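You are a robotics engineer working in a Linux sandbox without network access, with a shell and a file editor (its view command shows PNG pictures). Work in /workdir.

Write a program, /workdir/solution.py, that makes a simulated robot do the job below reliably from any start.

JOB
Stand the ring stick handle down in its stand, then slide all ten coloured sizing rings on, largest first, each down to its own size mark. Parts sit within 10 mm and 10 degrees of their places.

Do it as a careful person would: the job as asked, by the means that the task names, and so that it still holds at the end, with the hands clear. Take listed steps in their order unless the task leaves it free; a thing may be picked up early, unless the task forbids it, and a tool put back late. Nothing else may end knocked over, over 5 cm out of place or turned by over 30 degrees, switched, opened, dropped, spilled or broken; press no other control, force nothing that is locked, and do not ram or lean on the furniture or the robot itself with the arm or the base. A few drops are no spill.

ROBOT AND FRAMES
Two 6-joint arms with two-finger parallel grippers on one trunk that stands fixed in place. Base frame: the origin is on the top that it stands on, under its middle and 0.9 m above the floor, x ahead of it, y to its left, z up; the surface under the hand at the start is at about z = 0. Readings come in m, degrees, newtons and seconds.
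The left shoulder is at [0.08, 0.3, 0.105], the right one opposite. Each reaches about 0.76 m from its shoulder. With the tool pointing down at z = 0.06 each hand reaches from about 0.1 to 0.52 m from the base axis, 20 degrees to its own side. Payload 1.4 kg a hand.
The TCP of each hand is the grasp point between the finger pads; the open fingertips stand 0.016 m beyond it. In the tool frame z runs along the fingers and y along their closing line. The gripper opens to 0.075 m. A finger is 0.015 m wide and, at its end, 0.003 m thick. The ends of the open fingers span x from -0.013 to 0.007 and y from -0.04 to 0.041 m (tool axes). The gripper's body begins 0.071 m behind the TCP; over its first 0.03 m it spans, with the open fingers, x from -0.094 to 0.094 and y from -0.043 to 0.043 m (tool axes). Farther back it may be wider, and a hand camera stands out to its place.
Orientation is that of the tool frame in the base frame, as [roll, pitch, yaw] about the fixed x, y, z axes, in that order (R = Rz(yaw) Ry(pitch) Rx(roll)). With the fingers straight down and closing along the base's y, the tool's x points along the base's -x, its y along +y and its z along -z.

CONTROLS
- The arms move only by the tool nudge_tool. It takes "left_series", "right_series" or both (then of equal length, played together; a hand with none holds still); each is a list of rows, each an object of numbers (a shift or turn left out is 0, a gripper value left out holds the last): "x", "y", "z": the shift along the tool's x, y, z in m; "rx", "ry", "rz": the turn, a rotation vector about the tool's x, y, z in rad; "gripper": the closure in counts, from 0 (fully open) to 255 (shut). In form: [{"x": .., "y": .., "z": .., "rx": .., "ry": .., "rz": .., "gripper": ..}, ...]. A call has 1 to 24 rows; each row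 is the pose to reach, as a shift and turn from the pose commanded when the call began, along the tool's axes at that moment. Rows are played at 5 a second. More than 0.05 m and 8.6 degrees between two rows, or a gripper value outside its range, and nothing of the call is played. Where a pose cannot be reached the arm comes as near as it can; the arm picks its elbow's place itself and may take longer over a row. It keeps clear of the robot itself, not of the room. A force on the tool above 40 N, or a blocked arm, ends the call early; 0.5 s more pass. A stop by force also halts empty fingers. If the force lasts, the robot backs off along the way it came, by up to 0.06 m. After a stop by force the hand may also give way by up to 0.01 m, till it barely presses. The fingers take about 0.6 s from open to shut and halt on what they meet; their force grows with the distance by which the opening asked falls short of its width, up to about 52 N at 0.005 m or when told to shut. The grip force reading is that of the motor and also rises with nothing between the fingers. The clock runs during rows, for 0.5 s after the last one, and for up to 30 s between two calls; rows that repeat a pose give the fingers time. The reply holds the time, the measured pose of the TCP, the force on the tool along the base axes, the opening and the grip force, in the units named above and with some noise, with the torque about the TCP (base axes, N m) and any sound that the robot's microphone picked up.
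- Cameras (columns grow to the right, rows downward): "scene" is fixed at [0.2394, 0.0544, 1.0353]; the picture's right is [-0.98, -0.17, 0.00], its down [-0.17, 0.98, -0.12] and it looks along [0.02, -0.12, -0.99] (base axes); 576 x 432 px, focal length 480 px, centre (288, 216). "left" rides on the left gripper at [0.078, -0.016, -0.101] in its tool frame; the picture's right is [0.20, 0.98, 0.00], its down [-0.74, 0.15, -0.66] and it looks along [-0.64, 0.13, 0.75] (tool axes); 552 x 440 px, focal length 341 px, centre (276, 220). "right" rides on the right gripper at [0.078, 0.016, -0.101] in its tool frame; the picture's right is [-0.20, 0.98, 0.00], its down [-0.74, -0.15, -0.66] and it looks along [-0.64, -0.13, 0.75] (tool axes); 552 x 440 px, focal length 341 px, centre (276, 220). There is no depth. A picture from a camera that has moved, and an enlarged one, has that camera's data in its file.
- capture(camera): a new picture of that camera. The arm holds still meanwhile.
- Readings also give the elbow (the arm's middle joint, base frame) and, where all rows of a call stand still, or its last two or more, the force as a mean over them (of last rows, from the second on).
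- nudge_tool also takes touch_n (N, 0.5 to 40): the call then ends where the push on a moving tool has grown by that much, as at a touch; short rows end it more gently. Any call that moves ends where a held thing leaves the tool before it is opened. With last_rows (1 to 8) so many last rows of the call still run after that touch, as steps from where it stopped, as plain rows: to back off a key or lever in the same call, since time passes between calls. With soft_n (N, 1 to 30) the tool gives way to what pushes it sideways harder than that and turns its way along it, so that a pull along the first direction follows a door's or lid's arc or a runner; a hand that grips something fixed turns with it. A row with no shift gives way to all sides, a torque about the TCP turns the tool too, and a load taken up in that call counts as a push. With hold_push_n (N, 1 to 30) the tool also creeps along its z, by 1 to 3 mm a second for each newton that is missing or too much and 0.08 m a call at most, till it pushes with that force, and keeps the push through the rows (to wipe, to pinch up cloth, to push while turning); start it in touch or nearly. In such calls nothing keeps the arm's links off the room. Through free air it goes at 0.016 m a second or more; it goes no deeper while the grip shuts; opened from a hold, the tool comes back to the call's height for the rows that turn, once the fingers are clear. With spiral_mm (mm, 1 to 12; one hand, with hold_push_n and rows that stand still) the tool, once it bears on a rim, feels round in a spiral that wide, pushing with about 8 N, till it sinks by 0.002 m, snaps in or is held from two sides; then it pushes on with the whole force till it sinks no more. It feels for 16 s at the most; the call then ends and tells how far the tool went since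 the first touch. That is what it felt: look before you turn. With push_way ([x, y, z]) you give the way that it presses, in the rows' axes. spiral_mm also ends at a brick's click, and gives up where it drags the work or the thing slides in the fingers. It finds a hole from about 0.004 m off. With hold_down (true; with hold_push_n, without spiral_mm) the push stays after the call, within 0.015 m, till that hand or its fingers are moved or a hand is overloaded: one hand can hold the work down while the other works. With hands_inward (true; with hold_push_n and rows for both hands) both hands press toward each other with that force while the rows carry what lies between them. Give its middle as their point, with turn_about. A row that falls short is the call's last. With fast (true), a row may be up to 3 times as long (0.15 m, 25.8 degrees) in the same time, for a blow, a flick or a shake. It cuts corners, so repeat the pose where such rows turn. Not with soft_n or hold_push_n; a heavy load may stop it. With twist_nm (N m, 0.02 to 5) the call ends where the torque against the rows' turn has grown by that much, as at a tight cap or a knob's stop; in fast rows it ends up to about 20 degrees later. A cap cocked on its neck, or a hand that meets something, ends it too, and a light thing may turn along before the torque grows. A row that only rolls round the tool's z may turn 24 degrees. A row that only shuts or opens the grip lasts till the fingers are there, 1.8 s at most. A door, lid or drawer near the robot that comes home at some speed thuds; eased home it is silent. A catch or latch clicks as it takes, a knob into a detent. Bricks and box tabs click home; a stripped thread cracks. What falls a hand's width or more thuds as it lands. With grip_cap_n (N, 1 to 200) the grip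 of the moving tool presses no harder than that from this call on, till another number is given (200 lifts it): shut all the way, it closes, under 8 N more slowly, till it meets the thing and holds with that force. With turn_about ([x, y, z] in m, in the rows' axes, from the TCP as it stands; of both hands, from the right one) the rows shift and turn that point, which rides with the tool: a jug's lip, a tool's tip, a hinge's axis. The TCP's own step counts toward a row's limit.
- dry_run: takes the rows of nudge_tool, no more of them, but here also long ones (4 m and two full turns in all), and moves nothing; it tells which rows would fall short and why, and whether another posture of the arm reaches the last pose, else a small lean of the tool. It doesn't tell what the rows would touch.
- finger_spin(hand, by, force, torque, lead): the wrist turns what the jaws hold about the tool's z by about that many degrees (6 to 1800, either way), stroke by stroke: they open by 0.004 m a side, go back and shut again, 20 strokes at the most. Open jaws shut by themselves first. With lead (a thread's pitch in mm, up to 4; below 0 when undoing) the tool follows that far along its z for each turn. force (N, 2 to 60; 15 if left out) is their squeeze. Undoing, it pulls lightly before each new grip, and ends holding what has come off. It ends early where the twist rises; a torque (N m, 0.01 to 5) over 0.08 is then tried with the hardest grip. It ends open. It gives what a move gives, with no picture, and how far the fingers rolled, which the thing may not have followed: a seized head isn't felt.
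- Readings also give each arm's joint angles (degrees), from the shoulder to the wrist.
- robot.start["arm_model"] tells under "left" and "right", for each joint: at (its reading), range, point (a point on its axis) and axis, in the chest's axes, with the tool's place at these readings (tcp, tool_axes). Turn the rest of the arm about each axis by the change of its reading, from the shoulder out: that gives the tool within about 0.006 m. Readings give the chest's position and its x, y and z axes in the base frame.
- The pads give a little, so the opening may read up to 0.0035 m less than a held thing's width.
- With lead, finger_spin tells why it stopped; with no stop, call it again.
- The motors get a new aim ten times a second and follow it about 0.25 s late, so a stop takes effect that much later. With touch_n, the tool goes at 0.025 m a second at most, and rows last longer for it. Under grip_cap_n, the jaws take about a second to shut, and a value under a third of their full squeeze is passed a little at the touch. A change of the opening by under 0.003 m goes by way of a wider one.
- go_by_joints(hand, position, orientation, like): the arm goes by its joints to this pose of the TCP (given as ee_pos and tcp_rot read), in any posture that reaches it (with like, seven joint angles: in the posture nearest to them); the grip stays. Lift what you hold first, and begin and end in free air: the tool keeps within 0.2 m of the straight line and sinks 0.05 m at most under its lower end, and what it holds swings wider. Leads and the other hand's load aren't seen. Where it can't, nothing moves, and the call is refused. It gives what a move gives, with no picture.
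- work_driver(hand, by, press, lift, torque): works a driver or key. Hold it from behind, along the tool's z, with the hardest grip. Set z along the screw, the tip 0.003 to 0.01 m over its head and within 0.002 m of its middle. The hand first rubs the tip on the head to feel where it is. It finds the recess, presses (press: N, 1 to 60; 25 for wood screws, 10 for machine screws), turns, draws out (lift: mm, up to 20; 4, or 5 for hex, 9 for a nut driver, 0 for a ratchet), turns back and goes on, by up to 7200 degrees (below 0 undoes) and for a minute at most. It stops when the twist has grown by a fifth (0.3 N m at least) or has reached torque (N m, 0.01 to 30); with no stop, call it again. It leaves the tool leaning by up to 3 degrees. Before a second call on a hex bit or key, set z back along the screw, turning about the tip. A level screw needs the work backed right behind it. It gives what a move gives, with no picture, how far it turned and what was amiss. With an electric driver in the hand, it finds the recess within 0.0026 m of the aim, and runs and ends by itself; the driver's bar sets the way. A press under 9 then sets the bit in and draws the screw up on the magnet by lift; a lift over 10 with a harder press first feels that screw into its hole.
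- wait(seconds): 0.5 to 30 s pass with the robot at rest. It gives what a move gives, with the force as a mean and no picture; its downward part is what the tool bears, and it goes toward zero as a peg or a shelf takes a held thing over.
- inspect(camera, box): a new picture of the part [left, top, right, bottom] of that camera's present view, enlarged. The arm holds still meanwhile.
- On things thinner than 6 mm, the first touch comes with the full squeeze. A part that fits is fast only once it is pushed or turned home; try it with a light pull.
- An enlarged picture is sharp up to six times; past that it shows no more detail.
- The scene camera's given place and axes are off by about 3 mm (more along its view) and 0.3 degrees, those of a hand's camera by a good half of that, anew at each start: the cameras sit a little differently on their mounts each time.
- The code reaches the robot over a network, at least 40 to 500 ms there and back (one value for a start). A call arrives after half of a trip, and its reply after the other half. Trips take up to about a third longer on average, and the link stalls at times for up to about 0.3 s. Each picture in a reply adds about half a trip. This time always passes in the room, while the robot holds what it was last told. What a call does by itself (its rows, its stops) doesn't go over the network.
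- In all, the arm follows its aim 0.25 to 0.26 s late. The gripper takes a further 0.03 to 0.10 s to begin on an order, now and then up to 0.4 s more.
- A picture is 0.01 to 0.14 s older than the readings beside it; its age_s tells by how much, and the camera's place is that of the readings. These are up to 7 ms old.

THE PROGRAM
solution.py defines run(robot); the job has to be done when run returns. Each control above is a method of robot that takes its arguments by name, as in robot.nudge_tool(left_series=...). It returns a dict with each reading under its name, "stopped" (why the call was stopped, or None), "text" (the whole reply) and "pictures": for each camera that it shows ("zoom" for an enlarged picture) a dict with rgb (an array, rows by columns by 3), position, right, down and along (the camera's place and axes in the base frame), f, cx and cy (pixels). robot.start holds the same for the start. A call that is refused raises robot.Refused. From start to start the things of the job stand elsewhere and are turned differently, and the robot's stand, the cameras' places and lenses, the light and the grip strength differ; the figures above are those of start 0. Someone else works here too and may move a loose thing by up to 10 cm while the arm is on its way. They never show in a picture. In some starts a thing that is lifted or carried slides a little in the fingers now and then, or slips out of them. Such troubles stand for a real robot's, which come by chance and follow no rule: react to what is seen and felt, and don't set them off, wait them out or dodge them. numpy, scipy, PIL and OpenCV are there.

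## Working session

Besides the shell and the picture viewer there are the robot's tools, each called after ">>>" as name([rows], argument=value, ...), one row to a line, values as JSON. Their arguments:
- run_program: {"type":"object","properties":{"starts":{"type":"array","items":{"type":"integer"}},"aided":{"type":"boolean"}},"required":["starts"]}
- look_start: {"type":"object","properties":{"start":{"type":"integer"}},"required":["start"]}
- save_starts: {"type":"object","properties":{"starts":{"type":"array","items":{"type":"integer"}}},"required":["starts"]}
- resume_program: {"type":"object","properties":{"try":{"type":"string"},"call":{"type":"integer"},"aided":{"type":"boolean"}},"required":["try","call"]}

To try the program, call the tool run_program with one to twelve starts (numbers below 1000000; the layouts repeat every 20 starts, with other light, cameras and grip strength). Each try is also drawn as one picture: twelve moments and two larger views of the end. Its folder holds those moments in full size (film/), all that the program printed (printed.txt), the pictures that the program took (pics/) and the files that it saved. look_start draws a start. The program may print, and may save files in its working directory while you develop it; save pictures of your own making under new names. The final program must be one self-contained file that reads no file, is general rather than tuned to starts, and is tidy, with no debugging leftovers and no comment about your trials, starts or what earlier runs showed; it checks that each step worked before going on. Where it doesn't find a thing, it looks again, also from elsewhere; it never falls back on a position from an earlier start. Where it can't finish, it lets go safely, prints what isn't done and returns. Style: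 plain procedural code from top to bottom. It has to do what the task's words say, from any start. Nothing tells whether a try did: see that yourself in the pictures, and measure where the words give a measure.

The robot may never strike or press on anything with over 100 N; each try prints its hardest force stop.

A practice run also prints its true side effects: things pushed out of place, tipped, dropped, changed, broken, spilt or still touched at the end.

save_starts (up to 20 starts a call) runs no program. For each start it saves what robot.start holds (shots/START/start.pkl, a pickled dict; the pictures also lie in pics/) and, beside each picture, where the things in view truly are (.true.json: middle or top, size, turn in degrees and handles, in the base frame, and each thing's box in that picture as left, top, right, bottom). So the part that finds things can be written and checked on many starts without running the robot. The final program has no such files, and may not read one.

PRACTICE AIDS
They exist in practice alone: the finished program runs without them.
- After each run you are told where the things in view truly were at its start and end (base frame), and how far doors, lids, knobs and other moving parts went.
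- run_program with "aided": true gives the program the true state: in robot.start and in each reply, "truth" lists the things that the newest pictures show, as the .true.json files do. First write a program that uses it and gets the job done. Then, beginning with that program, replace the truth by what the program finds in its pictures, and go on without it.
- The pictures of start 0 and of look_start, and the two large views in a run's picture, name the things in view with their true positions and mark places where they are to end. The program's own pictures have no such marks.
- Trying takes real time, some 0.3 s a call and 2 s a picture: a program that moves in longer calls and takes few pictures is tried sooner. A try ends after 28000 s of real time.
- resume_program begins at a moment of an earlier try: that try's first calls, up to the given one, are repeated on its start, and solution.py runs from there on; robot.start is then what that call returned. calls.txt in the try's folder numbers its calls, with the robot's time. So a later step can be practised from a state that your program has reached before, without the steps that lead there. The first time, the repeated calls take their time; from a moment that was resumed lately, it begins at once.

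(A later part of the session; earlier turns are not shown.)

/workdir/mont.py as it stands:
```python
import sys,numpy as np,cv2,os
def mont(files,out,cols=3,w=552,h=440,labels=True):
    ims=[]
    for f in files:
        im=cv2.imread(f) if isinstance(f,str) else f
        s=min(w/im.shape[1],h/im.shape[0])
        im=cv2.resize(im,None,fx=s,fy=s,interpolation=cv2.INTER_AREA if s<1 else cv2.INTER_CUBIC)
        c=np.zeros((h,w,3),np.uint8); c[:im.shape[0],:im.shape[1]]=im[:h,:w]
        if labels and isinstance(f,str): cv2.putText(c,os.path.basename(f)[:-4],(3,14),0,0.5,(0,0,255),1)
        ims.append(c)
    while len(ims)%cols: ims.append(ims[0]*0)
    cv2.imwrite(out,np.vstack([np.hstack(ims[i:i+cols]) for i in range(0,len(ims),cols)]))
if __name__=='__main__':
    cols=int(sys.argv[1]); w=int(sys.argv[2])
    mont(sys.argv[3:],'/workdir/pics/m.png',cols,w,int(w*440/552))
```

```bash
cd /workdir; head -c 3500 runs/046_start118/out.txt; echo; echo ......; tail -n 30 runs/046_start118/out.txt | cut -c1-220
```

```text
   anchor [ 0.05  0.02 -0.01 -0.02 -0.03  0.01] [0. 0. 0. 0. 0. 0.]
   anchor [ 0.01  0.   -0.   -0.   -0.01  0.  ] [0. 0. 0. 0. 0. 0.]
   anchor [ 0.02  0.   -0.   -0.   -0.01  0.1 ] [-0.03 -0.   -0.02 -0.03 -0.03  0.12]
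   anchor [ 0.02 -0.01  0.    0.01 -0.12  0.1 ] [-0.01  0.   -0.05  0.   -0.14  0.03]
tint [1.    1.017 0.998]
survey 25 2 {'blue': 0.86, 'orange': 0.85, 'green': 0.75, 'pink': 0.91, 'black': 0.53, 'red': 0.78, 'white': 0.95, 'purple': 0.81, 'yellow': 0.89, 'teal': 0.86, 'stand': 1.0, 'stick': 0.94}
   anchor [ 0.02  0.   -0.   -0.   -0.01  0.  ] [ 0.06 -0.11 -0.17  0.   -0.07  0.05]
   anchor [0. 0. 0. 0. 0. 0.] [ 0.   -0.05 -0.18  0.04  0.02 -0.04]
cal
[3 9 2 3 5 4 9 3 4 8 1 5 1 4 6 4 5 0 5 3 1 3 9 1 3 3 1 2]
[ 0.28   0.807 -1.018  4.615  0.162 -2.949 -0.047 -0.07   0.079  0.09  -0.     0.015  0.002 -0.005 -0.202 -0.401 -0.072 -0.221 -0.037]
[-0.383  0.527 -1.108 -2.028 -0.763 -1.632 -0.001  0.081  0.318  0.535  0.    -0.011  0.001  0.003 -0.287 -0.981 -0.107 -0.152  0.129]
[ 0.002 -0.002  0.006 -0.374  0.277  0.052]
survey 164 2 {'blue': 0.85, 'orange': 0.84, 'green': 0.76, 'pink': 0.91, 'black': 0.51, 'red': 0.77, 'white': 0.95, 'purple': 0.81, 'yellow': 0.88, 'teal': 0.86, 'stand': 1.0, 'stick': 0.93}
== stick 166 left 32 [ 40.  35.  85.  35. 110.  35.] True
   collar 170 0.77 [-1.577  0.602 -1.069]
         tap [ 0.   -0.    0.    0.46 -0.32  0.  ] [ 0.    0.    0.    2.3  -1.86  0.  ] [ 0.06  0.01 -0.02  0.08 -0.39  0.  ]
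         tap [-0.   -0.    0.    0.39  0.13 -0.  ] [0.   0.   0.   2.7  1.39 0.  ] [ 0.02 -0.04  0.03  0.44 -0.   -0.  ]
      line_up [2.  1.7 0.7]
   no route left [ 40.  24.  84.  36. 110.  35.] [  83.934   30.19    72.283   73.455  147.241 -101.6  ]
   lay stick [0.468 0.014 0.011] [ 1.    -0.004  0.029]
   anchor [ 0.07  0.   -0.   -0.    0.02 -0.01] [ 0.06 -0.05 -0.16  0.03 -0.03  0.06]
tip 0.0 [-29.029   8.877   0.   ]
tip 0.0 [-29.057   8.758   0.   ]
survey 223 2 {'blue': 0.85, 'orange': 0.84, 'green': 0.76, 'pink': 0.91, 'black': 0.51, 'red': 0.77, 'white': 0.95, 'purple': 0.81, 'yellow': 0.88, 'teal': 0.86, 'stand': 1.0, 'stick': 0.93}
== stick 225 left 32 [ 40.  36.  84.  35. 110.  35.] True
   collar 229 0.65 [-0.771  1.246 -1.004]
         tap [-0.    0.    0.    0.14  0.58 -0.06] [ 0.    0.    0.    1.52  2.52 -1.27] [ 0.13 -0.02  0.01  0.22  0.49 -0.  ]
         tap [-0.    0.    0.   -0.11  0.5  -0.  ] [ 0.    0.    0.   -1.43  2.44  0.  ] [ 0.05  0.02 -0.03  0.06  0.58 -0.  ]
      line_up [2.3 1.8 0.7]
   no route left [ 41.  25.  84.  35. 111.  36.] [  83.789   30.106   71.733   73.75   146.182 -101.381]
   lay stick [0.47  0.014 0.011] [ 1.    -0.003  0.029]
   anchor [ 0.03  0.01 -0.   -0.01  0.08  0.01] [-0.   -0.01 -0.21  0.15 -0.02  0.  ]
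tip 0.0 [-29.018   8.532   0.   ]
tip 0.0 [-28.998   8.719   0.   ]
survey 282 2 {'blue': 0.85, 'orange': 0.84, 'green': 0.76, 'pink': 0.91, 'black': 0.51, 'red': 0.77, 'white': 0.95, 'purple': 0.81, 'yellow': 0.88, 'teal': 0.86, 'stand': 1.0, 'stick': 0.94}
== stick 284 left 32 [ 40.  36.  83.  36. 110.  35.] True
   collar 288 0.79 [-1.407  1.737 -0.869]
      line_up [0.9]
   no route left [ 40.  25.  83.  36. 110.  36.] [  83.861   30.009   72.347   73.161  146.874 -101.534]
   lay stick [0.473 0.013 0.011] [ 1.    -0.     0.029]
   anchor [-0.02 -0.    0.    0.    0.01 -0.  ] [-0.04 -0.02 -0.19  0.09 -0.02 -0.07]
tip 0.0 [-29.754   6.951   0.   ]
tip 0.0 [-28.977   9.029   0.   ]
survey 339 2 {'blue': 0.85, 'orange': 0.84, 'green'
......
tip 0.0 [-29.754   6.951   0.   ]
tip 0.0 [-28.977   9.029   0.   ]
survey 339 2 {'blue': 0.85, 'orange': 0.84, 'green': 0.76, 'pink': 0.91, 'black': 0.51, 'red': 0.77, 'white': 0.95, 'purple': 0.81, 'yellow': 0.88, 'teal': 0.86, 'stand': 1.0, 'stick': 0.94}
== stick 341 left 32 [ 40.  38.  80.  37. 110.  35.] True
   collar 345 0.77 [-1.902  1.555 -0.506]
      line_up [0.4]
   no route left [ 40.  28.  79.  38. 110.  35.] [  83.902   30.037   72.431   73.145  147.076 -101.554]
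   lay stick [0.35  0.18  0.011] [0.506 0.862 0.029]
   anchor [ 0.02  0.   -0.   -0.   -0.01  0.  ] [-0.03 -0.03 -0.13 -0.03 -0.01 -0.09]
tip 0.0 [-29.009   8.663   0.   ]
tip 0.0 [-29.745   7.419   0.   ]
survey 395 2 {'blue': 0.85, 'orange': 0.84, 'green': 0.76, 'pink': 0.91, 'black': 0.51, 'red': 0.77, 'white': 0.95, 'purple': 0.81, 'yellow': 0.88, 'teal': 0.86, 'stand': 1.0, 'stick': 0.94}
== stick 397 left 32 [ 33.  13. 115.  54. 122.  93.] True
   collar 400 0.75 [-0.126 -0.926 -1.082]
      line_up [0.8]
   no route left [ 33.  -5. 114.  54. 122.  93.] [  83.887   30.047   72.327   73.238  146.944 -101.525]
   lay stick [0.44  0.    0.011] [ 0.483 -0.875  0.029]
   anchor [ 0.11  0.03 -0.05  0.03 -0.01  0.  ] [-0.02 -0.12 -0.09  0.01 -0.01 -0.07]
tip 0.0 [-29.03    8.445   0.   ]
tip 0.0 [-29.079   8.809   0.   ]
survey 452 2 {'blue': 0.85, 'orange': 0.84, 'green': 0.76, 'pink': 0.91, 'black': 0.51, 'red': 0.77, 'white': 0.95, 'purple': 0.81, 'yellow': 0.88, 'teal': 0.86, 'stand': 1.0, 'stick': 0.72}
== stick 454 left 32 [ 36.  31.  92.  28.  77. -21.] True
   collar 458 0.52 [-1.254  1.106 -0.803]
   anchor [ 0.    0.03 -0.03  0.03 -0.    0.1 ] [-0.09 -0.11 -0.05  0.02 -0.06 -0.08]
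tip 0.0 [-29.012   8.875   0.   ]
tip 0.0 [-28.959   8.721   0.   ]
Not done: the stick is not seen standing in its stand.
Not done: these rings are not at their marks: blue, orange, green, pink, black, red, white, purple, yellow, teal
cpu 98.555651212
END [-117, -131, -144, -158, -172, -185, -199, -212, -226, -239]
```

```bash
cd /workdir; cat src/p1_base.py src/p3_motion.py
```

```text
"""Stand the ring stick in its stand and slide the ten sizing rings on, largest first."""
import sys  # DEBUG
import warnings
from copy import copy
from functools import partial
from itertools import islice, product
from operator import itemgetter
from types import SimpleNamespace

import cv2
import numpy as np
from scipy.ndimage import map_coordinates
from scipy.optimize import least_squares
from scipy.spatial import cKDTree
from scipy.spatial.transform import Rotation

UP = np.array([0.0, 0.0, 1.0])

# The colour key on the size boards: ring colour -> ring size, largest first.
SIZES = {"blue": 13, "orange": 12, "green": 11, "pink": 10, "black": 9,
         "red": 8, "white": 7, "purple": 6, "yellow": 5, "teal": 4}
# Hue, spread of hue, and the saturations over which a pixel comes to count as that colour.
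HUES = {"blue": (226, 16, 0.2, 0.45), "orange": (22, 8, 0.58, 0.72), "green": (118, 28, 0.2, 0.4),
        "pink": (345, 17, 0.15, 0.3), "red": (2, 10, 0.5, 0.68), "purple": (276, 22, 0.2, 0.45),
        "yellow": (48, 6, 0.6, 0.74), "teal": (176, 18, 0.25, 0.45)}
# A thing seen from above counts as found from the first score on, and is beyond doubt from the second.
FOUND, SURE = 0.25, 0.36
# So many points of an outline are judged together as one stretch of edge.
STRETCH = 8
RING_HALF = 0.004
RING_WALL = 0.0018
BOARD_TOP = 0.006
BOARD_GREY = np.array([1.0, 0.97, 0.93])
BOARD_LABELS = (("black", "blue", "purple", "green", "teal"), ("white", "orange", "yellow", "red", "pink"))
STICK_LENGTH = 0.29
TIP_RADIUS = 0.00568
TAPER = 0.03
STICK_WEIGHT = 3.5
STICK_BALANCE = 0.178
STICK_OPENING = 0.042
COLLAR = 0.22
HANDLE_RADIUS = 0.0125
HOLE_RADIUS = 0.0145
NECK_RADIUS = 0.021
STAND_TOP = 0.06
STAND_RADIUS = 0.045
HOLE_DEPTH = 0.048
TIP_HEIGHT = STAND_TOP - HOLE_DEPTH + STICK_LENGTH
BENCH = (0.05, 0.75, -0.85, 0.85)


# ---------------------------------------------------------------- geometry

def unit(v):
    return v / np.linalg.norm(v, axis=-1, keepdims=True)


def ramp(x, low, high):
    return np.clip((x - low) / (high - low), 0, 1)


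def rot(axis, degrees):
    c, s = np.cos(np.radians(degrees)), np.sin(np.radians(degrees))
    if axis == "x":
        return np.array([[1, 0, 0], [0, c, -s], [0, s, c]])
    if axis == "y":
        return np.array([[c, 0, s], [0, 1, 0], [-s, 0, c]])
    return np.array([[c, -s, 0], [s, c, 0], [0, 0, 1]])


def turn(vector):
    return cv2.Rodrigues(np.asarray(vector, float))[0]


def angle_between(a, b):
    return np.degrees(np.arccos(np.clip(unit(a) @ unit(b), -1, 1)))


def onto(start, end):
    """The least turn that takes one direction into another."""
    return Rotation.align_vectors(end, start)[0].as_matrix()


def across(axis):
    """Two unit vectors at right angles to the axis and to each other."""
    first = unit(np.cross(axis, np.eye(3)[np.argmin(abs(axis))]))
    return first, np.cross(axis, first)


def circle(axis, count=48):
    first, second = across(axis)
    bearings = np.linspace(0, 2 * np.pi, count, endpoint=False)[:, None]
    return np.cos(bearings) * first + np.sin(bearings) * second


def inner_radius(name):
    return (11.63 + 0.8128 * SIZES[name]) / 2000


def outer_radius(name):
    return inner_radius(name) + RING_WALL


def stick_radius(from_tip):
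    return np.minimum(TIP_RADIUS + TAPER * from_tip, HANDLE_RADIUS)


def mark_depth(name):
    """Distance from the stick's tip to this ring's size mark."""
    return (inner_radius(name) - TIP_RADIUS) / TAPER


def tip_over(stand):
    return stand + (TIP_HEIGHT - STAND_TOP) * UP


def meeting(points, ways):
    """The place that is nearest to some lines, each given by a point and a direction."""
    flat = [np.eye(3) - np.outer(unit(way), unit(way)) for way in ways]
    return np.linalg.solve(sum(flat), sum(m @ point for m, point in zip(flat, points)))


def beyond_box(over):
    """How far points lie outside a solid, from how far they lie beyond each of its faces; below zero inside it."""
    return np.minimum(over.max(-1), 0) + np.linalg.norm(np.maximum(over, 0), axis=-1)


def gap_to_post(points, top, radius):
    return beyond_box(np.column_stack([np.linalg.norm((points - top)[:, :2], axis=1) - radius, points[:, 2] - top[2]]))


def gap_to_segment(points, start, end):
    share = np.clip((points - start) @ (end - start) / ((end - start) @ (end - start)), 0, 1)
    return np.linalg.norm(points - start - share[..., None] * (end - start), axis=-1)


# ---------------------------------------------------------------- the arms

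DOWN = np.diag([-1.0, 1.0, -1.0])
LIMITS = np.array([[-148, 173], [-88, 118], [16, 175], [-88, 88], [10, 170], [-118, 118]], float)
UPPER_ARM = 0.264
FOREARM = np.array([0.245, 0.0, 0.06])
WRIST_LINK = 0.074
WRIST = np.array([-0.044, 0.0, -0.1663])
# For each joint in degrees: how far it trails its command and its play; for each N m of load, how much
# farther it trails, the give of its motor, which the readings show, and of its gear, which they don't.
FRICTION = np.array([0.5, 0.3, 0.25, 0.8, 0.8, 0.85])
PLAY = np.array([0.1, 0.0, 0.0, 0.0, 0.0, 0.0])
DRAG = np.array([0.0, 0.137, 0.137, 0.12, 0.12, 0.12])
SOFTNESS = np.array([0.72, 0.72, 0.72, 5.7, 5.7, 5.7])
FLEX = np.array([0.0, 0.05, 0.15, 0.24, 1.2, 0.5])
SHOULDER, ELBOW = 1, 2
PARKED = np.array([-85.0, -25, 95, 75, 90, 0])
HOME = np.array([0.0, 25, 75, 80, 90, 0])
OPENING = 0.075
PAD_CORNER = np.array([0.0065, 0.0, 0.016])
# Balls that cover the gripper's body: x, y and z in the tool frame, and the radius.
BODY_BALLS = np.array([[x, y, -0.074, 0.025] for x in (-0.078, -0.044, -0.01) for y in (-0.026, 0.026)])
FINGER_BALLS = np.array([[0, 0.001, 0.008, 0.008], [-0.007, 0.003, -0.01, 0.014], [-0.014, 0.008, -0.035, 0.021],
                         [-0.045, 0.01, -0.05, 0.016]])


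def make_arm(hand, side):
    along = unit(np.array([-0.6428, 0.1333 * side, 0.7544]))
    right = unit(np.cross(along, UP))
    return SimpleNamespace(hand=hand, side=side, root=np.array([0.06, 0.3 * side, 0.105]),
                           base=np.eye(3), offsets=np.zeros(6), flex=FLEX, slack=np.zeros(6),
                           trim=np.zeros((2, 6)), urge=np.zeros((2, 6)), weight=0.0,
                           mount=np.array([0.0778, -0.0161 * side, -0.1012]),
                           lens=np.column_stack([right, np.cross(along, right), along]),
                           reading=np.zeros(6), command=np.zeros(6), width=OPENING, load=np.zeros((0, 4)))


def links(arm, q):
    """Shoulder, elbow, both wrist points, the TCP and the tool's axes for six joint angles."""
    axes = arm.base @ rot("z", -arm.side * q[0])
    shoulder = arm.root + 0.02 * axes[:, 0]
    axes = axes @ rot("y", q[1])
    elbow = shoulder + UPPER_ARM * axes[:, 2]
    axes = axes @ rot("y", q[2] - 90)
    knuckle = elbow + axes @ FOREARM
    axes = axes @ rot("y", q[3] - 90)
    wrist = knuckle - WRIST_LINK * axes[:, 2]
    axes = axes @ rot("x", arm.side * (q[4] - 90)) @ rot("z", arm.side * q[5]) @ DOWN
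    return shoulder, elbow, knuckle, wrist, wrist - axes @ WRIST, axes


def forward(arm, q):
    return links(arm, q)[4:]


def inverse(arm, tcp, axes):
    """Joint angles for a pose of the tool with the elbow up, or None where it is too far."""
    wrist = (tcp + axes @ WRIST - arm.root) @ arm.base
    yaw = np.degrees(np.arctan2(wrist[1], wrist[0]))
    m = rot("z", -yaw) @ arm.base.T @ axes @ DOWN
    pitch = np.arctan2(m[0, 2], m[2, 2])
    sway = -np.degrees(np.arcsin(np.clip(m[1, 2], -1, 1)))
    roll = np.degrees(np.arctan2(m[1, 0], m[1, 1]))
    out = np.hypot(wrist[0], wrist[1]) - 0.02 + WRIST_LINK * np.sin(pitch)
    rise = wrist[2] + WRIST_LINK * np.cos(pitch)
    fore = np.hypot(FOREARM[0], FOREARM[2])
    cosine = (out ** 2 + rise ** 2 - UPPER_ARM ** 2 - fore ** 2) / (2 * UPPER_ARM * fore)
    if abs(cosine) > 1:
        return None
    bend = np.arccos(cosine)
    shoulder = np.degrees(np.arctan2(out, rise) - np.arctan2(fore * np.sin(bend), UPPER_ARM + fore * cosine))
    elbow = np.degrees(bend + np.arctan2(FOREARM[2], FOREARM[0]))
    return np.array([-arm.side * yaw, shoulder, elbow, np.degrees(pitch) + 180 - shoulder - elbow,
                     90 + arm.side * sway, arm.side * roll])


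def joint_margin(arm, *postures):
    """Degrees to the nearest joint limit, or to where the wrist comes over the arm's own foot."""
    if any(q is None for q in postures):
        return -99.0
    motors = np.array(postures) - arm.offsets
    upper, fore, hand = np.radians(np.cumsum(motors[:, 1:4], 1)).T
    out = UPPER_ARM * np.sin(upper) + FOREARM[0] * np.sin(fore) - FOREARM[2] * np.cos(fore) + WRIST_LINK * np.sin(hand)
    return min((motors - LIMITS[:, 0]).min(), (LIMITS[:, 1] - motors).min(), 400 * (out.min() - 0.03))


def leaning(heading, tilt):
    """Tool axes with the fingers swung forward from straight down; they close level."""
    return rot("z", heading) @ rot("y", -tilt) @ DOWN


def bearing_from(arm, point):
    d = point - arm.root
    return np.degrees(np.arctan2(d[1], d[0]))


def weight_torque(arm, q, own=1.0):
    """About how hard the weight of the arm and of what it holds turns each joint, in N m."""
    shoulder, elbow, knuckle, wrist, tcp, axes = links(arm, q)
    pitch = arm.base @ rot("z", -arm.side * q[0])[:, 1]
    sway = arm.side * axes @ DOWN @ rot("z", -arm.side * q[5])[:, 0]
    hinges = np.array([UP, pitch, pitch, pitch, sway, -arm.side * axes[:, 2]])
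    middles = np.array([(shoulder + elbow) / 2, (elbow + knuckle) / 2, wrist, wrist + 0.06 * axes[:, 2], tcp])
    borne = np.triu(np.ones((5, 5)))[[0, 0, 1, 2, 3, 3]] * [11.8 * own, 8.8 * own, 8.0 * own, 5.9 * own, arm.weight]
    moments = borne @ middles - borne.sum(1)[:, None] * [shoulder, shoulder, elbow, knuckle, wrist, wrist]
    return moments[:, 0] * hinges[:, 1] - moments[:, 1] * hinges[:, 0]


def friction(arm, q):
    return FRICTION + DRAG * abs(weight_torque(arm, q))


def angles(arm):
    """Where the joints truly stand, going by the motors' readings and the arm's calibration."""
    q = arm.reading + arm.offsets + arm.slack
    return q + arm.flex * weight_torque(arm, q)


def camera_pose(arm, q):
    tcp, axes = forward(arm, q)
    right, down, along = (axes @ arm.lens).T
    return {"position": tcp + axes @ arm.mount, "right": right, "down": down, "along": along}


def arm_balls(arm, q):
    """Centres and radii of balls that cover an arm from its elbow on, and what it holds."""
    _, elbow, knuckle, wrist, tcp, axes = links(arm, q)
    crook = elbow + rot("z", -arm.side * q[0]) @ rot("y", q[1] + q[2] - 90) @ [0.06, 0, 0.06]
    finger = FINGER_BALLS + [0, arm.width / 2, 0, 0]
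    camera = [[0.089, -0.018 * arm.side, -0.111, 0.018], [0.045, -0.01 * arm.side, -0.115, 0.02]]
    tool = np.vstack([BODY_BALLS, finger, finger * [1, -1, 1, 1], camera, arm.load])
    motor = wrist + 0.1 * (knuckle - wrist) + 0.065 * axes @ DOWN @ rot("z", -arm.side * q[5])[:, 0]
    limbs = np.vstack([elbow, np.linspace(crook, knuckle, 5), wrist, wrist + 0.045 * axes[:, 2], motor])
    return np.vstack([tcp + tool[:, :3] @ axes.T, limbs]), np.concatenate([tool[:, 3], [0.048] * len(limbs)])


# ---------------------------------------------------------------- moving

def take_readings(job, reply):
    """Note both arms' readings; the finer one of the TCP makes up for the rounding of the joints'."""
    for arm in job.arms:
        plain = make_arm(arm.hand, arm.side)
        reading = np.array(reply[arm.hand + "_joint angles"], float)[[0, 1, 3, 4, 5, 6]]
        rest = reply[arm.hand + "_ee_pos"] - forward(plain, reading)[0]
        reading += np.clip(np.linalg.pinv(levers(plain, reading, np.zeros(3))) @ rest, -0.06, 0.06)
        arm.slack = np.clip(arm.slack + arm.reading - reading, -PLAY, PLAY)
        arm.reading, arm.width = reading, reply[arm.hand + "_width"]


def anchor(job, arm, command):
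    """Command joint angles outright: rows only tell steps, whose small errors add up."""
    arm.command = command
    tcp, axes = forward(make_arm(arm.hand, arm.side), command)
    with warnings.catch_warnings():
        warnings.simplefilter("ignore")
        orientation = Rotation.from_matrix(axes).as_euler("xyz", degrees=True).tolist()
    before=arm.reading  # DEBUG
    try:
        take_readings(job, job.robot.go_by_joints(hand=arm.hand, position=tcp.tolist(), orientation=orientation,
                                                  like=np.insert(command, 2, 0).tolist()))
    except job.robot.Refused as refusal:
        print(f"The {arm.hand} arm goes on from its last command: {refusal}")
    print('   anchor',(arm.reading-before).round(2),arm.trim.mean(0).round(2))  # DEBUG


def rows_through(poses):
    """The rows that lead the tool from the first of these poses through the others, also past half a turn."""
    origin, frame = poses[0]
    rows, last = [], np.zeros(3)
    for tcp, axes in poses[1:]:
        vector = Rotation.from_matrix(frame.T @ axes).as_rotvec()
        last = vector - 2 * np.pi * unit(vector) if np.linalg.norm(vector - last) > np.pi else vector
        rows.append(dict(zip(("x", "y", "z", "rx", "ry", "rz"), map(float, [*(tcp - origin) @ frame, *last]))))
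    return rows


def play(job, arm, commands, pace=1.0):
    """Lead the motors through these angles; returns whether the move ran to its end."""
    steps = [arm.command]
    for end in commands:
        for count in range(1, 400):
            poses = [forward(arm, q) for q in np.linspace(steps[-1], end, count + 1)]
            if all(np.linalg.norm(a[0] - b[0]) < 0.045 * pace
                   and np.trace(a[1].T @ b[1]) > 1 + 2 * np.cos(0.14 * pace) for a, b in zip(poses, poses[1:])):
                break
        steps.extend(np.linspace(steps[-1], end, count + 1)[1:])
    for part in np.array_split(steps[1:], (len(steps) + 22) // 24):
        rows = rows_through([forward(arm, q) for q in [arm.command, *part]])
        try:
            reply = job.robot.nudge_tool(**{arm.hand + "_series": rows})
        except job.robot.Refused as refusal:
            print(f"The {arm.hand} arm stays where it is: {refusal}")
            return False
        take_readings(job, reply)
        arm.command = part[-1]
        if reply["stopped"] or "out of reach" in reply["text"] or abs(arm.reading - arm.command).max() > 12:
            anchor(job, arm, arm.reading)
            return False
    return True


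def command_for(arm, q):
    return q - arm.offsets - arm.flex * weight_torque(arm, q) - SOFTNESS * weight_torque(arm, q, own=0.0)


def follow(job, arm, path, pace=1.0, free=True):
    """Take the joints along a path, leading each by as much as its friction holds it back.

    A move through free air also shows how well that lead fits. Returns whether the move ran to its end.
    """
    if any(q is None for q in path):
        return False
    start = angles(arm)
    stretch = [start, *path][-2] - path[-1]
    easing = [path[-1] + stretch * left / abs(stretch).max() for left in (6, 3.5, 2, 1, 0.4)
              if left < 0.8 * abs(stretch).max()]
    commands, last, way = [], start, np.zeros(6)
    for q in [*path[:-1], *easing, path[-1]]:
        moving = abs(q - last) > 0.08
        way, last = np.where(moving, np.sign(q - last), way), np.where(moving, q, last)
        lead = way * (PLAY + friction(arm, q)) + np.sum(arm.trim * [1 - way, 1 + way], 0) / 2
        commands.append(command_for(arm, q) + lead)
    at_rest = command_for(arm, path[-1]) + arm.trim.mean(0)
    arm.urge = np.zeros((2, 6))
    if not play(job, arm, commands + [commands[-1]] * 3 + [at_rest], pace):
        return False
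    if free:
        short = 0.3 * (path[-1] - angles(arm)) * (abs(path[-1] - start) > 0.5)
        arm.trim = np.clip(arm.trim + np.array([way < 0, way > 0]) * short, -0.7, 0.7)
    return True


def relax(job, arm):
    """Stop pressing on what the tool touches."""
    play(job, arm, [arm.reading] * 2)


def set_fingers(job, arm, width, force=200):
    row = {"gripper": float(np.clip(255 * (1 - width / OPENING), 0, 255))}
    take_readings(job, job.robot.nudge_tool(**{arm.hand + "_series": [row] * 4}, grip_cap_n=force))


def straight(arm, q, tcp, axes, step=0.01):
    """Joint angles along the straight line from a posture to a pose, or None where it leaves the arm's reach."""
    start, first = forward(arm, q)
    twist = Rotation.from_matrix(axes @ first.T).as_rotvec()
    count = int(max(np.linalg.norm(tcp - start), 0.15 * np.linalg.norm(twist)) / step) + 1
    path = [inverse(arm, start + share * (tcp - start), turn(share * twist) @ first)
            for share in np.linspace(0, 1, count + 1)[1:]]
    return path if joint_margin(arm, *path) > 0 else None


def tool_point(arm, q, point):
    tcp, axes = forward(arm, q)
    return tcp + axes @ point


def height_of(arm, point):
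    return tool_point(arm, angles(arm), point)[2]


def levers(arm, q, point):
    """How far a point of the tool moves for a degree of each joint; one column for each joint."""
    return 10 * np.column_stack([tool_point(arm, q + 0.1 * step, point) - tool_point(arm, q, point)
                                 for step in np.eye(6)])


def swung(arm, q, point, height, joint):
    """The posture in which a point of the tool has come to a height by the turn of one joint alone."""
    q = q.copy()
    for _ in range(3):
        q[joint] += (height - tool_point(arm, q, point)[2]) / levers(arm, q, point)[2, joint]
    return q


def swing(job, arm, point, height, joint, pace, free=True):
    return follow(job, arm, [swung(arm, angles(arm), point, height, joint)], pace, free)


def tap(job, arm, change):
    """Move joints by parts of a degree, with a push too short to let them run on; learn how hard it must be."""
    change = np.clip(change, -0.7, 0.7) * (abs(change) > 0.05)
    before, way, ways = arm.reading, np.sign(change), np.array([change < 0, change > 0])
    at_rest = before - SOFTNESS * weight_torque(arm, angles(arm), own=0.0) + arm.trim.mean(0)
    push = 1.3 * way * friction(arm, before) + 2.5 * change + np.sum(arm.urge * ways, 0)
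    if not play(job, arm, [at_rest, at_rest + push, at_rest]):
        return False
    moved = arm.reading - before
    print('         tap',change.round(2),push.round(2),moved.round(2))  # DEBUG
    arm.urge = np.clip(arm.urge + ways * (1.5 * (change - moved) + 0.2 * way * (moved * way < 0.04)), -2.5, 2.5)
    return True


def line_up(job, arm, point, target, joint, tolerance):
    """Trim the posture till a swing of one joint will land a point of the tool on the target.

    Joints with friction start and stop at odd moments, so only one of them makes the last stretch.
    Returns whether the posture was good as it stood.
    """
    misses=[]  # DEBUG
    for trims in range(12):
        landed = swung(arm, angles(arm), point, target[2], joint)
        miss = target - tool_point(arm, landed, point)
        misses.append(np.linalg.norm(miss))  # DEBUG
        if np.linalg.norm(miss) < (0.6 * tolerance if trims else tolerance):
            break
        far = np.linalg.norm(miss) > 0.003
        ease = np.array([1, 1, 1, 0.3, 0.3, 0.1] if far else [0.15, 0, 0, 1, 1, 0.7])
        ease[joint] = 30
        change = ease * (np.linalg.pinv(levers(arm, landed, point) * ease) @ miss)
        if height_of(arm, point) < target[2] + 0.003:
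            moved = swing(job, arm, point, target[2] + 0.008, joint, 0.3)
        elif far:
            moved = follow(job, arm, [angles(arm) + change / max(abs(change).max() / 6, 1)])
        else:
            moved = tap(job, arm, change * (np.arange(6) != joint))
        if not moved:
            return False
    print('      line_up',np.round(np.array(misses)*1e3,1))  # DEBUG
    return trims == 0


def other_arm(job, arm):
    return job.arms[arm.hand == "left"]


def clearance(job, arm, q):
    """The arm's least distance from the tall things about it, and its least height over the bench."""
    centres, radii = arm_balls(arm, q)
    other = other_arm(job, arm)
    others, sizes = arm_balls(other, other.reading + other.offsets)
    posts = [(UP, 0.045), (arm.root, 0.055), (other.root, 0.055), (job.stand, NECK_RADIUS), (job.tip, HANDLE_RADIUS)]
    gaps = [gap_to_post(centres, top, radius) for top, radius in posts if top is not None]
    gaps.append(gap_to_segment(centres, other.root, links(other, other.reading)[1]) - 0.06)
    gaps.append((np.linalg.norm(centres[:, None] - others, axis=2) - sizes).min(1) - 0.02)
    return (np.min(gaps, 0) - radii).min(), (centres[:, 2] - radii).min()


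def routes(job, arm, start, goal):
    """Runs of postures that lead from one to another, plain ones first; only their ends may come near anything."""
    ends = np.array([start, goal])
    at_ends = np.array([clearance(job, arm, end) for end in ends]) - 0.004
    least = min(joint_margin(arm, *ends) - 0.1, 3)

    def clear(q):
        need = np.vstack([at_ends + np.outer(abs(ends - q).max(1), (0.0006, 0.0004)), (0.032, 0.05)]).min(0)
        return joint_margin(arm, q) > least and (clearance(job, arm, q) >= need).all()

    def free(*path):
        between = [np.linspace(a, b, int(abs(b - a).max() / 3) + 2) for a, b in zip(path, path[1:])]
        return all(map(clear, job.chance.permutation(np.vstack(between))))

    options = [[goal]]
    for tucked in ([-25, 110, 70], [-25, 95, 75], [-42, 112, 75], [-15, 55, 75]):
        first, last = (np.concatenate([end[:1], tucked, end[4:]]) for end in ends)
        options += [[first, goal], [last, goal], [(first + last) / 2, goal], [first, last, goal]]
    for spread in np.linspace(5, 30, 150):
        options.append([*(np.linspace(start, goal, 4)[1:3] + job.chance.normal(0, spread, 6)), goal])
    options.sort(key=lambda path: np.linalg.norm(np.diff([start, *path], axis=0), axis=1).sum())
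    yield from (path for path in options if free(start, *path))
    # Where no plain run is free, short moves branch out from both ends till a straight one joins them.
    trees = [[start]], [[goal]]
    for tree in trees * 300:
        branch = tree[int(len(tree) * job.chance.random() ** 2)]
        q = branch[-1] + job.chance.normal(0, 14, 6)
        if len(branch) < 4 and free(branch[-1], q):
            tree.append([*branch, q])
        out, back = (each[job.chance.integers(len(each))] for each in trees)
        if free(out[-1], back[-1]):
            yield [*out[1:], *back[::-1]]


def in_reach(job, arm, path):
    """Ask the robot whether the arm can follow a path without coming too near the robot itself."""
    commands = [arm.command, *(command_for(arm, q) for q in path)]
    steps = [q for a, b in zip(commands, commands[1:]) for q in np.linspace(a, b, 24 // len(path) + 1)[1:]]
    rows = rows_through([forward(arm, q) for q in [arm.command, *steps]])
    try:
        reply = job.robot.dry_run(**{arm.hand + "_series": rows})
    except job.robot.Refused:
        print('   DRY refused')  # DEBUG
        return False
    if "fall short" in reply["text"]: print('   DRY',job.robot.n,np.round(path).tolist(),reply['text'][:150])  # DEBUG
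    return "fall short" not in reply["text"]


def travel(job, arm, goal, pace=1.0, then=()):
    """Take the arm through free air to a posture from which it can go on to others; returns whether it got there."""
    if joint_margin(arm, goal) > 1 and clearance(job, arm, goal)[0] > 0:
        for path in islice(routes(job, arm, angles(arm), goal), 3):
            if in_reach(job, arm, [*path, *then]):
                return follow(job, arm, path, pace) and abs(angles(arm) - goal).max() < 5
    print('   no route',arm.hand,angles(arm).round(),goal)  # DEBUG
    return False


def park(job):
    """Take both arms out of the scene camera's view and clear of the work."""
    for arm in job.arms * 3:
        if abs(angles(arm) - PARKED).max() > 5:
            travel(job, arm, PARKED)
            anchor(job, arm, arm.command)
    return all(abs(angles(arm) - PARKED).max() < 5 for arm in job.arms)


def hold_point(axes, height):
    """The point between the pads that is this high over the ground on which the leaning fingers stand."""
    steep = ramp(-axes[2, 0], 0.35, 0.0)
    return PAD_CORNER * [1 - steep, 1, 1] + height * axes[2]


def touch_down(job, arm, point, height):
    """Lower a point between the pads to a height, so that the fingertips stand on the ground."""
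    swing(job, arm, point, height - 0.004, SHOULDER, 0.3, free=False)
    relax(job, arm)


def let_go(job, arm, width):
    arm.weight, arm.load = 0.0, np.zeros((0, 4))
    relax(job, arm)
    set_fingers(job, arm, width)


def lower_and_let_go(job, arm):
    """As a last resort, lower what a hand holds straight down, as far as there is room, and let go of it."""
    tcp, axes = forward(arm, angles(arm))
    for drop in np.arange(0.01, clearance(job, arm, angles(arm))[1] + 0.005, 0.01):
        q = inverse(arm, tcp - drop * UP, axes)
        if joint_margin(arm, q) < 2 or clearance(job, arm, q)[0] < 0.005 or not follow(job, arm, [q], 0.3):
            break
    let_go(job, arm, STICK_OPENING)


def back_away(job, arm, distance):
    """Draw the open hand level away from the stick."""
    tcp, axes = forward(arm, angles(arm))
    back = -unit(axes[:, 2] * [1, 1, 0])
    for share in (1, 0.75, 0.5, 0.3):
        path = straight(arm, angles(arm), tcp + share * distance * back, axes)
        if path is not None:
            return follow(job, arm, path, 0.5)
    return False
```

```bash
cd /workdir; cat off.py; cat rt.py; ls runs/046_start118 | head -30; cat dbg.py
```

```text
from lib import *
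import json,glob,pickle,time
np.set_printoptions(precision=3,suppress=True,linewidth=200)
def layout(i):
    T={}
    for f in glob.glob(f'shots/{i}/pics/*.true.json')+glob.glob(f'shots/{i}/*.true.json'):
        d=json.load(open(f));d=d if isinstance(d,list) else d.get('things',d)
        for t in d: T[t['name']]=t
    return T
def C(t): return np.array(t.get('centre',t.get('middle')))
def fake(i):
    T=layout(i)
    job=SimpleNamespace(arms=[make_arm('left',1),make_arm('right',-1)],stand=None,tip=None,chance=np.random.default_rng(0),T=T)
    for a in job.arms: a.reading=PARKED.copy()
    job.stand=C(T['ring stick stand'])+.03*UP if 'ring stick stand' in T else None
    job.rings={n:C(T[n+' sizing ring']) for n in SIZES if n+' sizing ring' in T}
    return job
import mont
def entries(d,*tags):
    for e in pickle.load(open(d+'/log.pkl','rb')):
        if e['tag'] in tags:
            if e['pic']: e['pic']['rgb']=cv2.imread(d+'/'+e['pic']['file'])[...,::-1].astype(np.float32)/255
            e['dir']=d;yield e
def canvas(pic): return np.uint8(np.clip(pic['rgb'][...,::-1]*255,0,255)).copy()
def dots(im,px,c=(0,255,0),r=1):
    for p in np.reshape(px,(-1,2)): cv2.circle(im,tuple(np.int32(np.clip(p,-3000,3000)*16).tolist()),r*16,c,-1,cv2.LINE_AA,4)
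def labelled(pat='runs/*'):
    for f in sorted(glob.glob(pat+'/lab.pk')):
        for e in pickle.load(open(f,'rb')):
            for k in('own','side'): e[k]['rgb']=cv2.imread(e['d']+'/'+e[k]['file'])[...,::-1].astype(np.float32)/255
            yield SimpleNamespace(**e)
from off import *
import sys
for f in sorted(glob.glob('runs/0[23][0-9]_*/'))[:]:
    js=sorted(glob.glob(f+'job[12]??.pk'))
    if not js or f[5:8] not in sys.argv[1]: continue
    job=SimpleNamespace(**pickle.load(open(js[0],'rb')),on_rim={})
    if job.tip is None: continue
    for a in job.arms: a.reading=PARKED.copy();a.width=.04
    o=[f[5:-1]]
    def tr(t,arm,a,b):
        t0=time.time();p=next(routes(job,arm,a,b),None);dt=time.time()-t0
        if p is None or len(p)>3: o.append('%s:%s(%.1fs,c%.0f/%.0f)'%(t,p and len(p),dt,clearance(job,arm,a)[0]*1e3,clearance(job,arm,b)[0]*1e3))
    for n in job.loose:
        lean=lean_of(job,n)
        P=sorted([(c+1500*(forward(g.arm,q)[1][:,1]@lean)**2,g,q) for c,g,q in ring_plans(job,n,job.rings[n])],key=itemgetter(0))
        if not P: o.append('NOPLAN %s %s stand %s'%(n,job.rings[n],job.stand));continue
        c,g,q=P[0]
        if c>40 or lean.any(): o.append('%s%s %d/t%d/gap%d'%(n,'*'*int(lean.any()),c,g.tilt,clearance(job,g.arm,q)[0]*1e3))
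        tr(n+'>',g.arm,PARKED,q)
        if threading_tilt(job,g)[0]<18:
            ap=[x for x in (threading_posture(job,g,g.lean,-.024,b) for b in(.04,.02,0)) if joint_margin(g.arm,x)>1 and clearance(job,g.arm,x)[0]>0]
            if not ap: o.append('NOAPPROACH')
            else: tr(n+'>>',g.arm,q,ap[0])
            b=sliding_posture(job,g,mark_depth(n)-.009,.03)
            if joint_margin(g.arm,b)<0: o.append('%s back%d'%(n,joint_margin(g.arm,b)))
            else: tr(n+'<',g.arm,b,PARKED)
            m=joint_margin(g.arm,*[sliding_posture(job,g,d) for d in np.linspace(-.022,mark_depth(n),12)])
            if m<2.5: o.append('%s slide%.1f'%(n,m))
    print(*o,flush=True)
job=SimpleNamespace(**pickle.load(open('runs/037_start65/job356.pk','rb')));a=job.arms[1];q=np.array([41.,12,109,53,89,0]);print(clearance(job,a,q),np.round(next(routes(job,a,q,PARKED))))
calls.txt
film
film.png
fr.pk
job483.pk
k000_above.png
k001_collar.png
k002_tipscene.png
k003_tipscene.png
k004_above.png
k005_collar.png
k006_tipscene.png
k007_tipscene.png
k008_above.png
k009_collar.png
k010_tipscene.png
k011_tipscene.png
k012_above.png
k013_collar.png
k014_tipscene.png
k015_tipscene.png
k016_above.png
k017_collar.png
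k018_tipscene.png
k019_tipscene.png
k020_above.png
k021_collar.png
k022_tipscene.png
k023_tipscene.png
log.pkl

# ======== development only
import pickle,time,builtins,traceback
np.set_printoptions(precision=3,suppress=True,linewidth=200)
LOG=[];FR=[];TRUTH={};GRIP2=[3]
class Spy:
    def __init__(s,r,n=0):
        s._r=r;s.start=r.start;s.Refused=r.Refused;s.n=n;s.last=r.start;s.note(r.start)
    def note(s,r):
        for t in r.get('truth') or []: TRUTH[t['name']]=t
    def __getattr__(s,k):
        f=getattr(s._r,k)
        def g(**a):
            s.n+=1;r=f(**a);s.note(r)
            if 'left_width' in r: s.last=r
            if r.get('stopped'): print('   STOPPED',s.n,r['stopped'])
            for l in r.get('text','').splitlines():
                if 'out of reach' in l: print('   STOPPED',s.n,l[:200])
                if 'sound' in l or 'heard' in l or 'thud' in l: print('   SOUND',s.n,l[:200])
            return r
        return g
def keep(job,tag,pic=None,**k):
    if pic is not None:
        fn='k%03d_%s.png'%(len(LOG),tag);cv2.imwrite(fn,np.uint8(np.clip(pic['rgb'][...,::-1]*255+.5,0,255)));pic=dict(pic,rgb=None,file=fn)
    LOG.append(dict(tag=tag,pic=pic,n=job.robot.n,arms=[copy(a) for a in job.arms],truth=dict(TRUTH),stand=job.stand,tip=job.tip,**k))
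def save(job): pickle.dump(dict(vars(job),robot={'pictures':{k:dict(p,rgb=p['rgb']*0) for k,p in job.robot.start['pictures'].items()}}),open('job%d.pk'%job.robot.n,'wb'))
def dump(): pickle.dump(FR,open('fr.pk','wb'));pickle.dump(LOG,open('log.pkl','wb'))
def tru(n): return np.array(TRUTH[n if 'stick' in n else n+' sizing ring']['centre'])
def rel(n): return '%s/%s'%(((tru(n)-tru('ring stick')-.145*UP)*1e3).round(),TRUTH[n+' sizing ring'].get('tilt')) if TRUTH else ''
def print(*a,**k):
    if str(a[0]).startswith(('Not done','The ')): builtins.print(*a)
    with open('out.txt','a') as f: builtins.print(*a,file=f,**k)
real_run=run
def run(robot):
    try: real_run(Spy(robot))
    except Exception: builtins.print(''.join(traceback.format_exc().splitlines(True)[-9:]))
    print('cpu',time.process_time());dump()
    if TRUTH: print('END',[round((tru(n)[2]-TIP_HEIGHT+mark_depth(n))*1e3) if n+' sizing ring' in TRUTH else None for n in SIZES])
```

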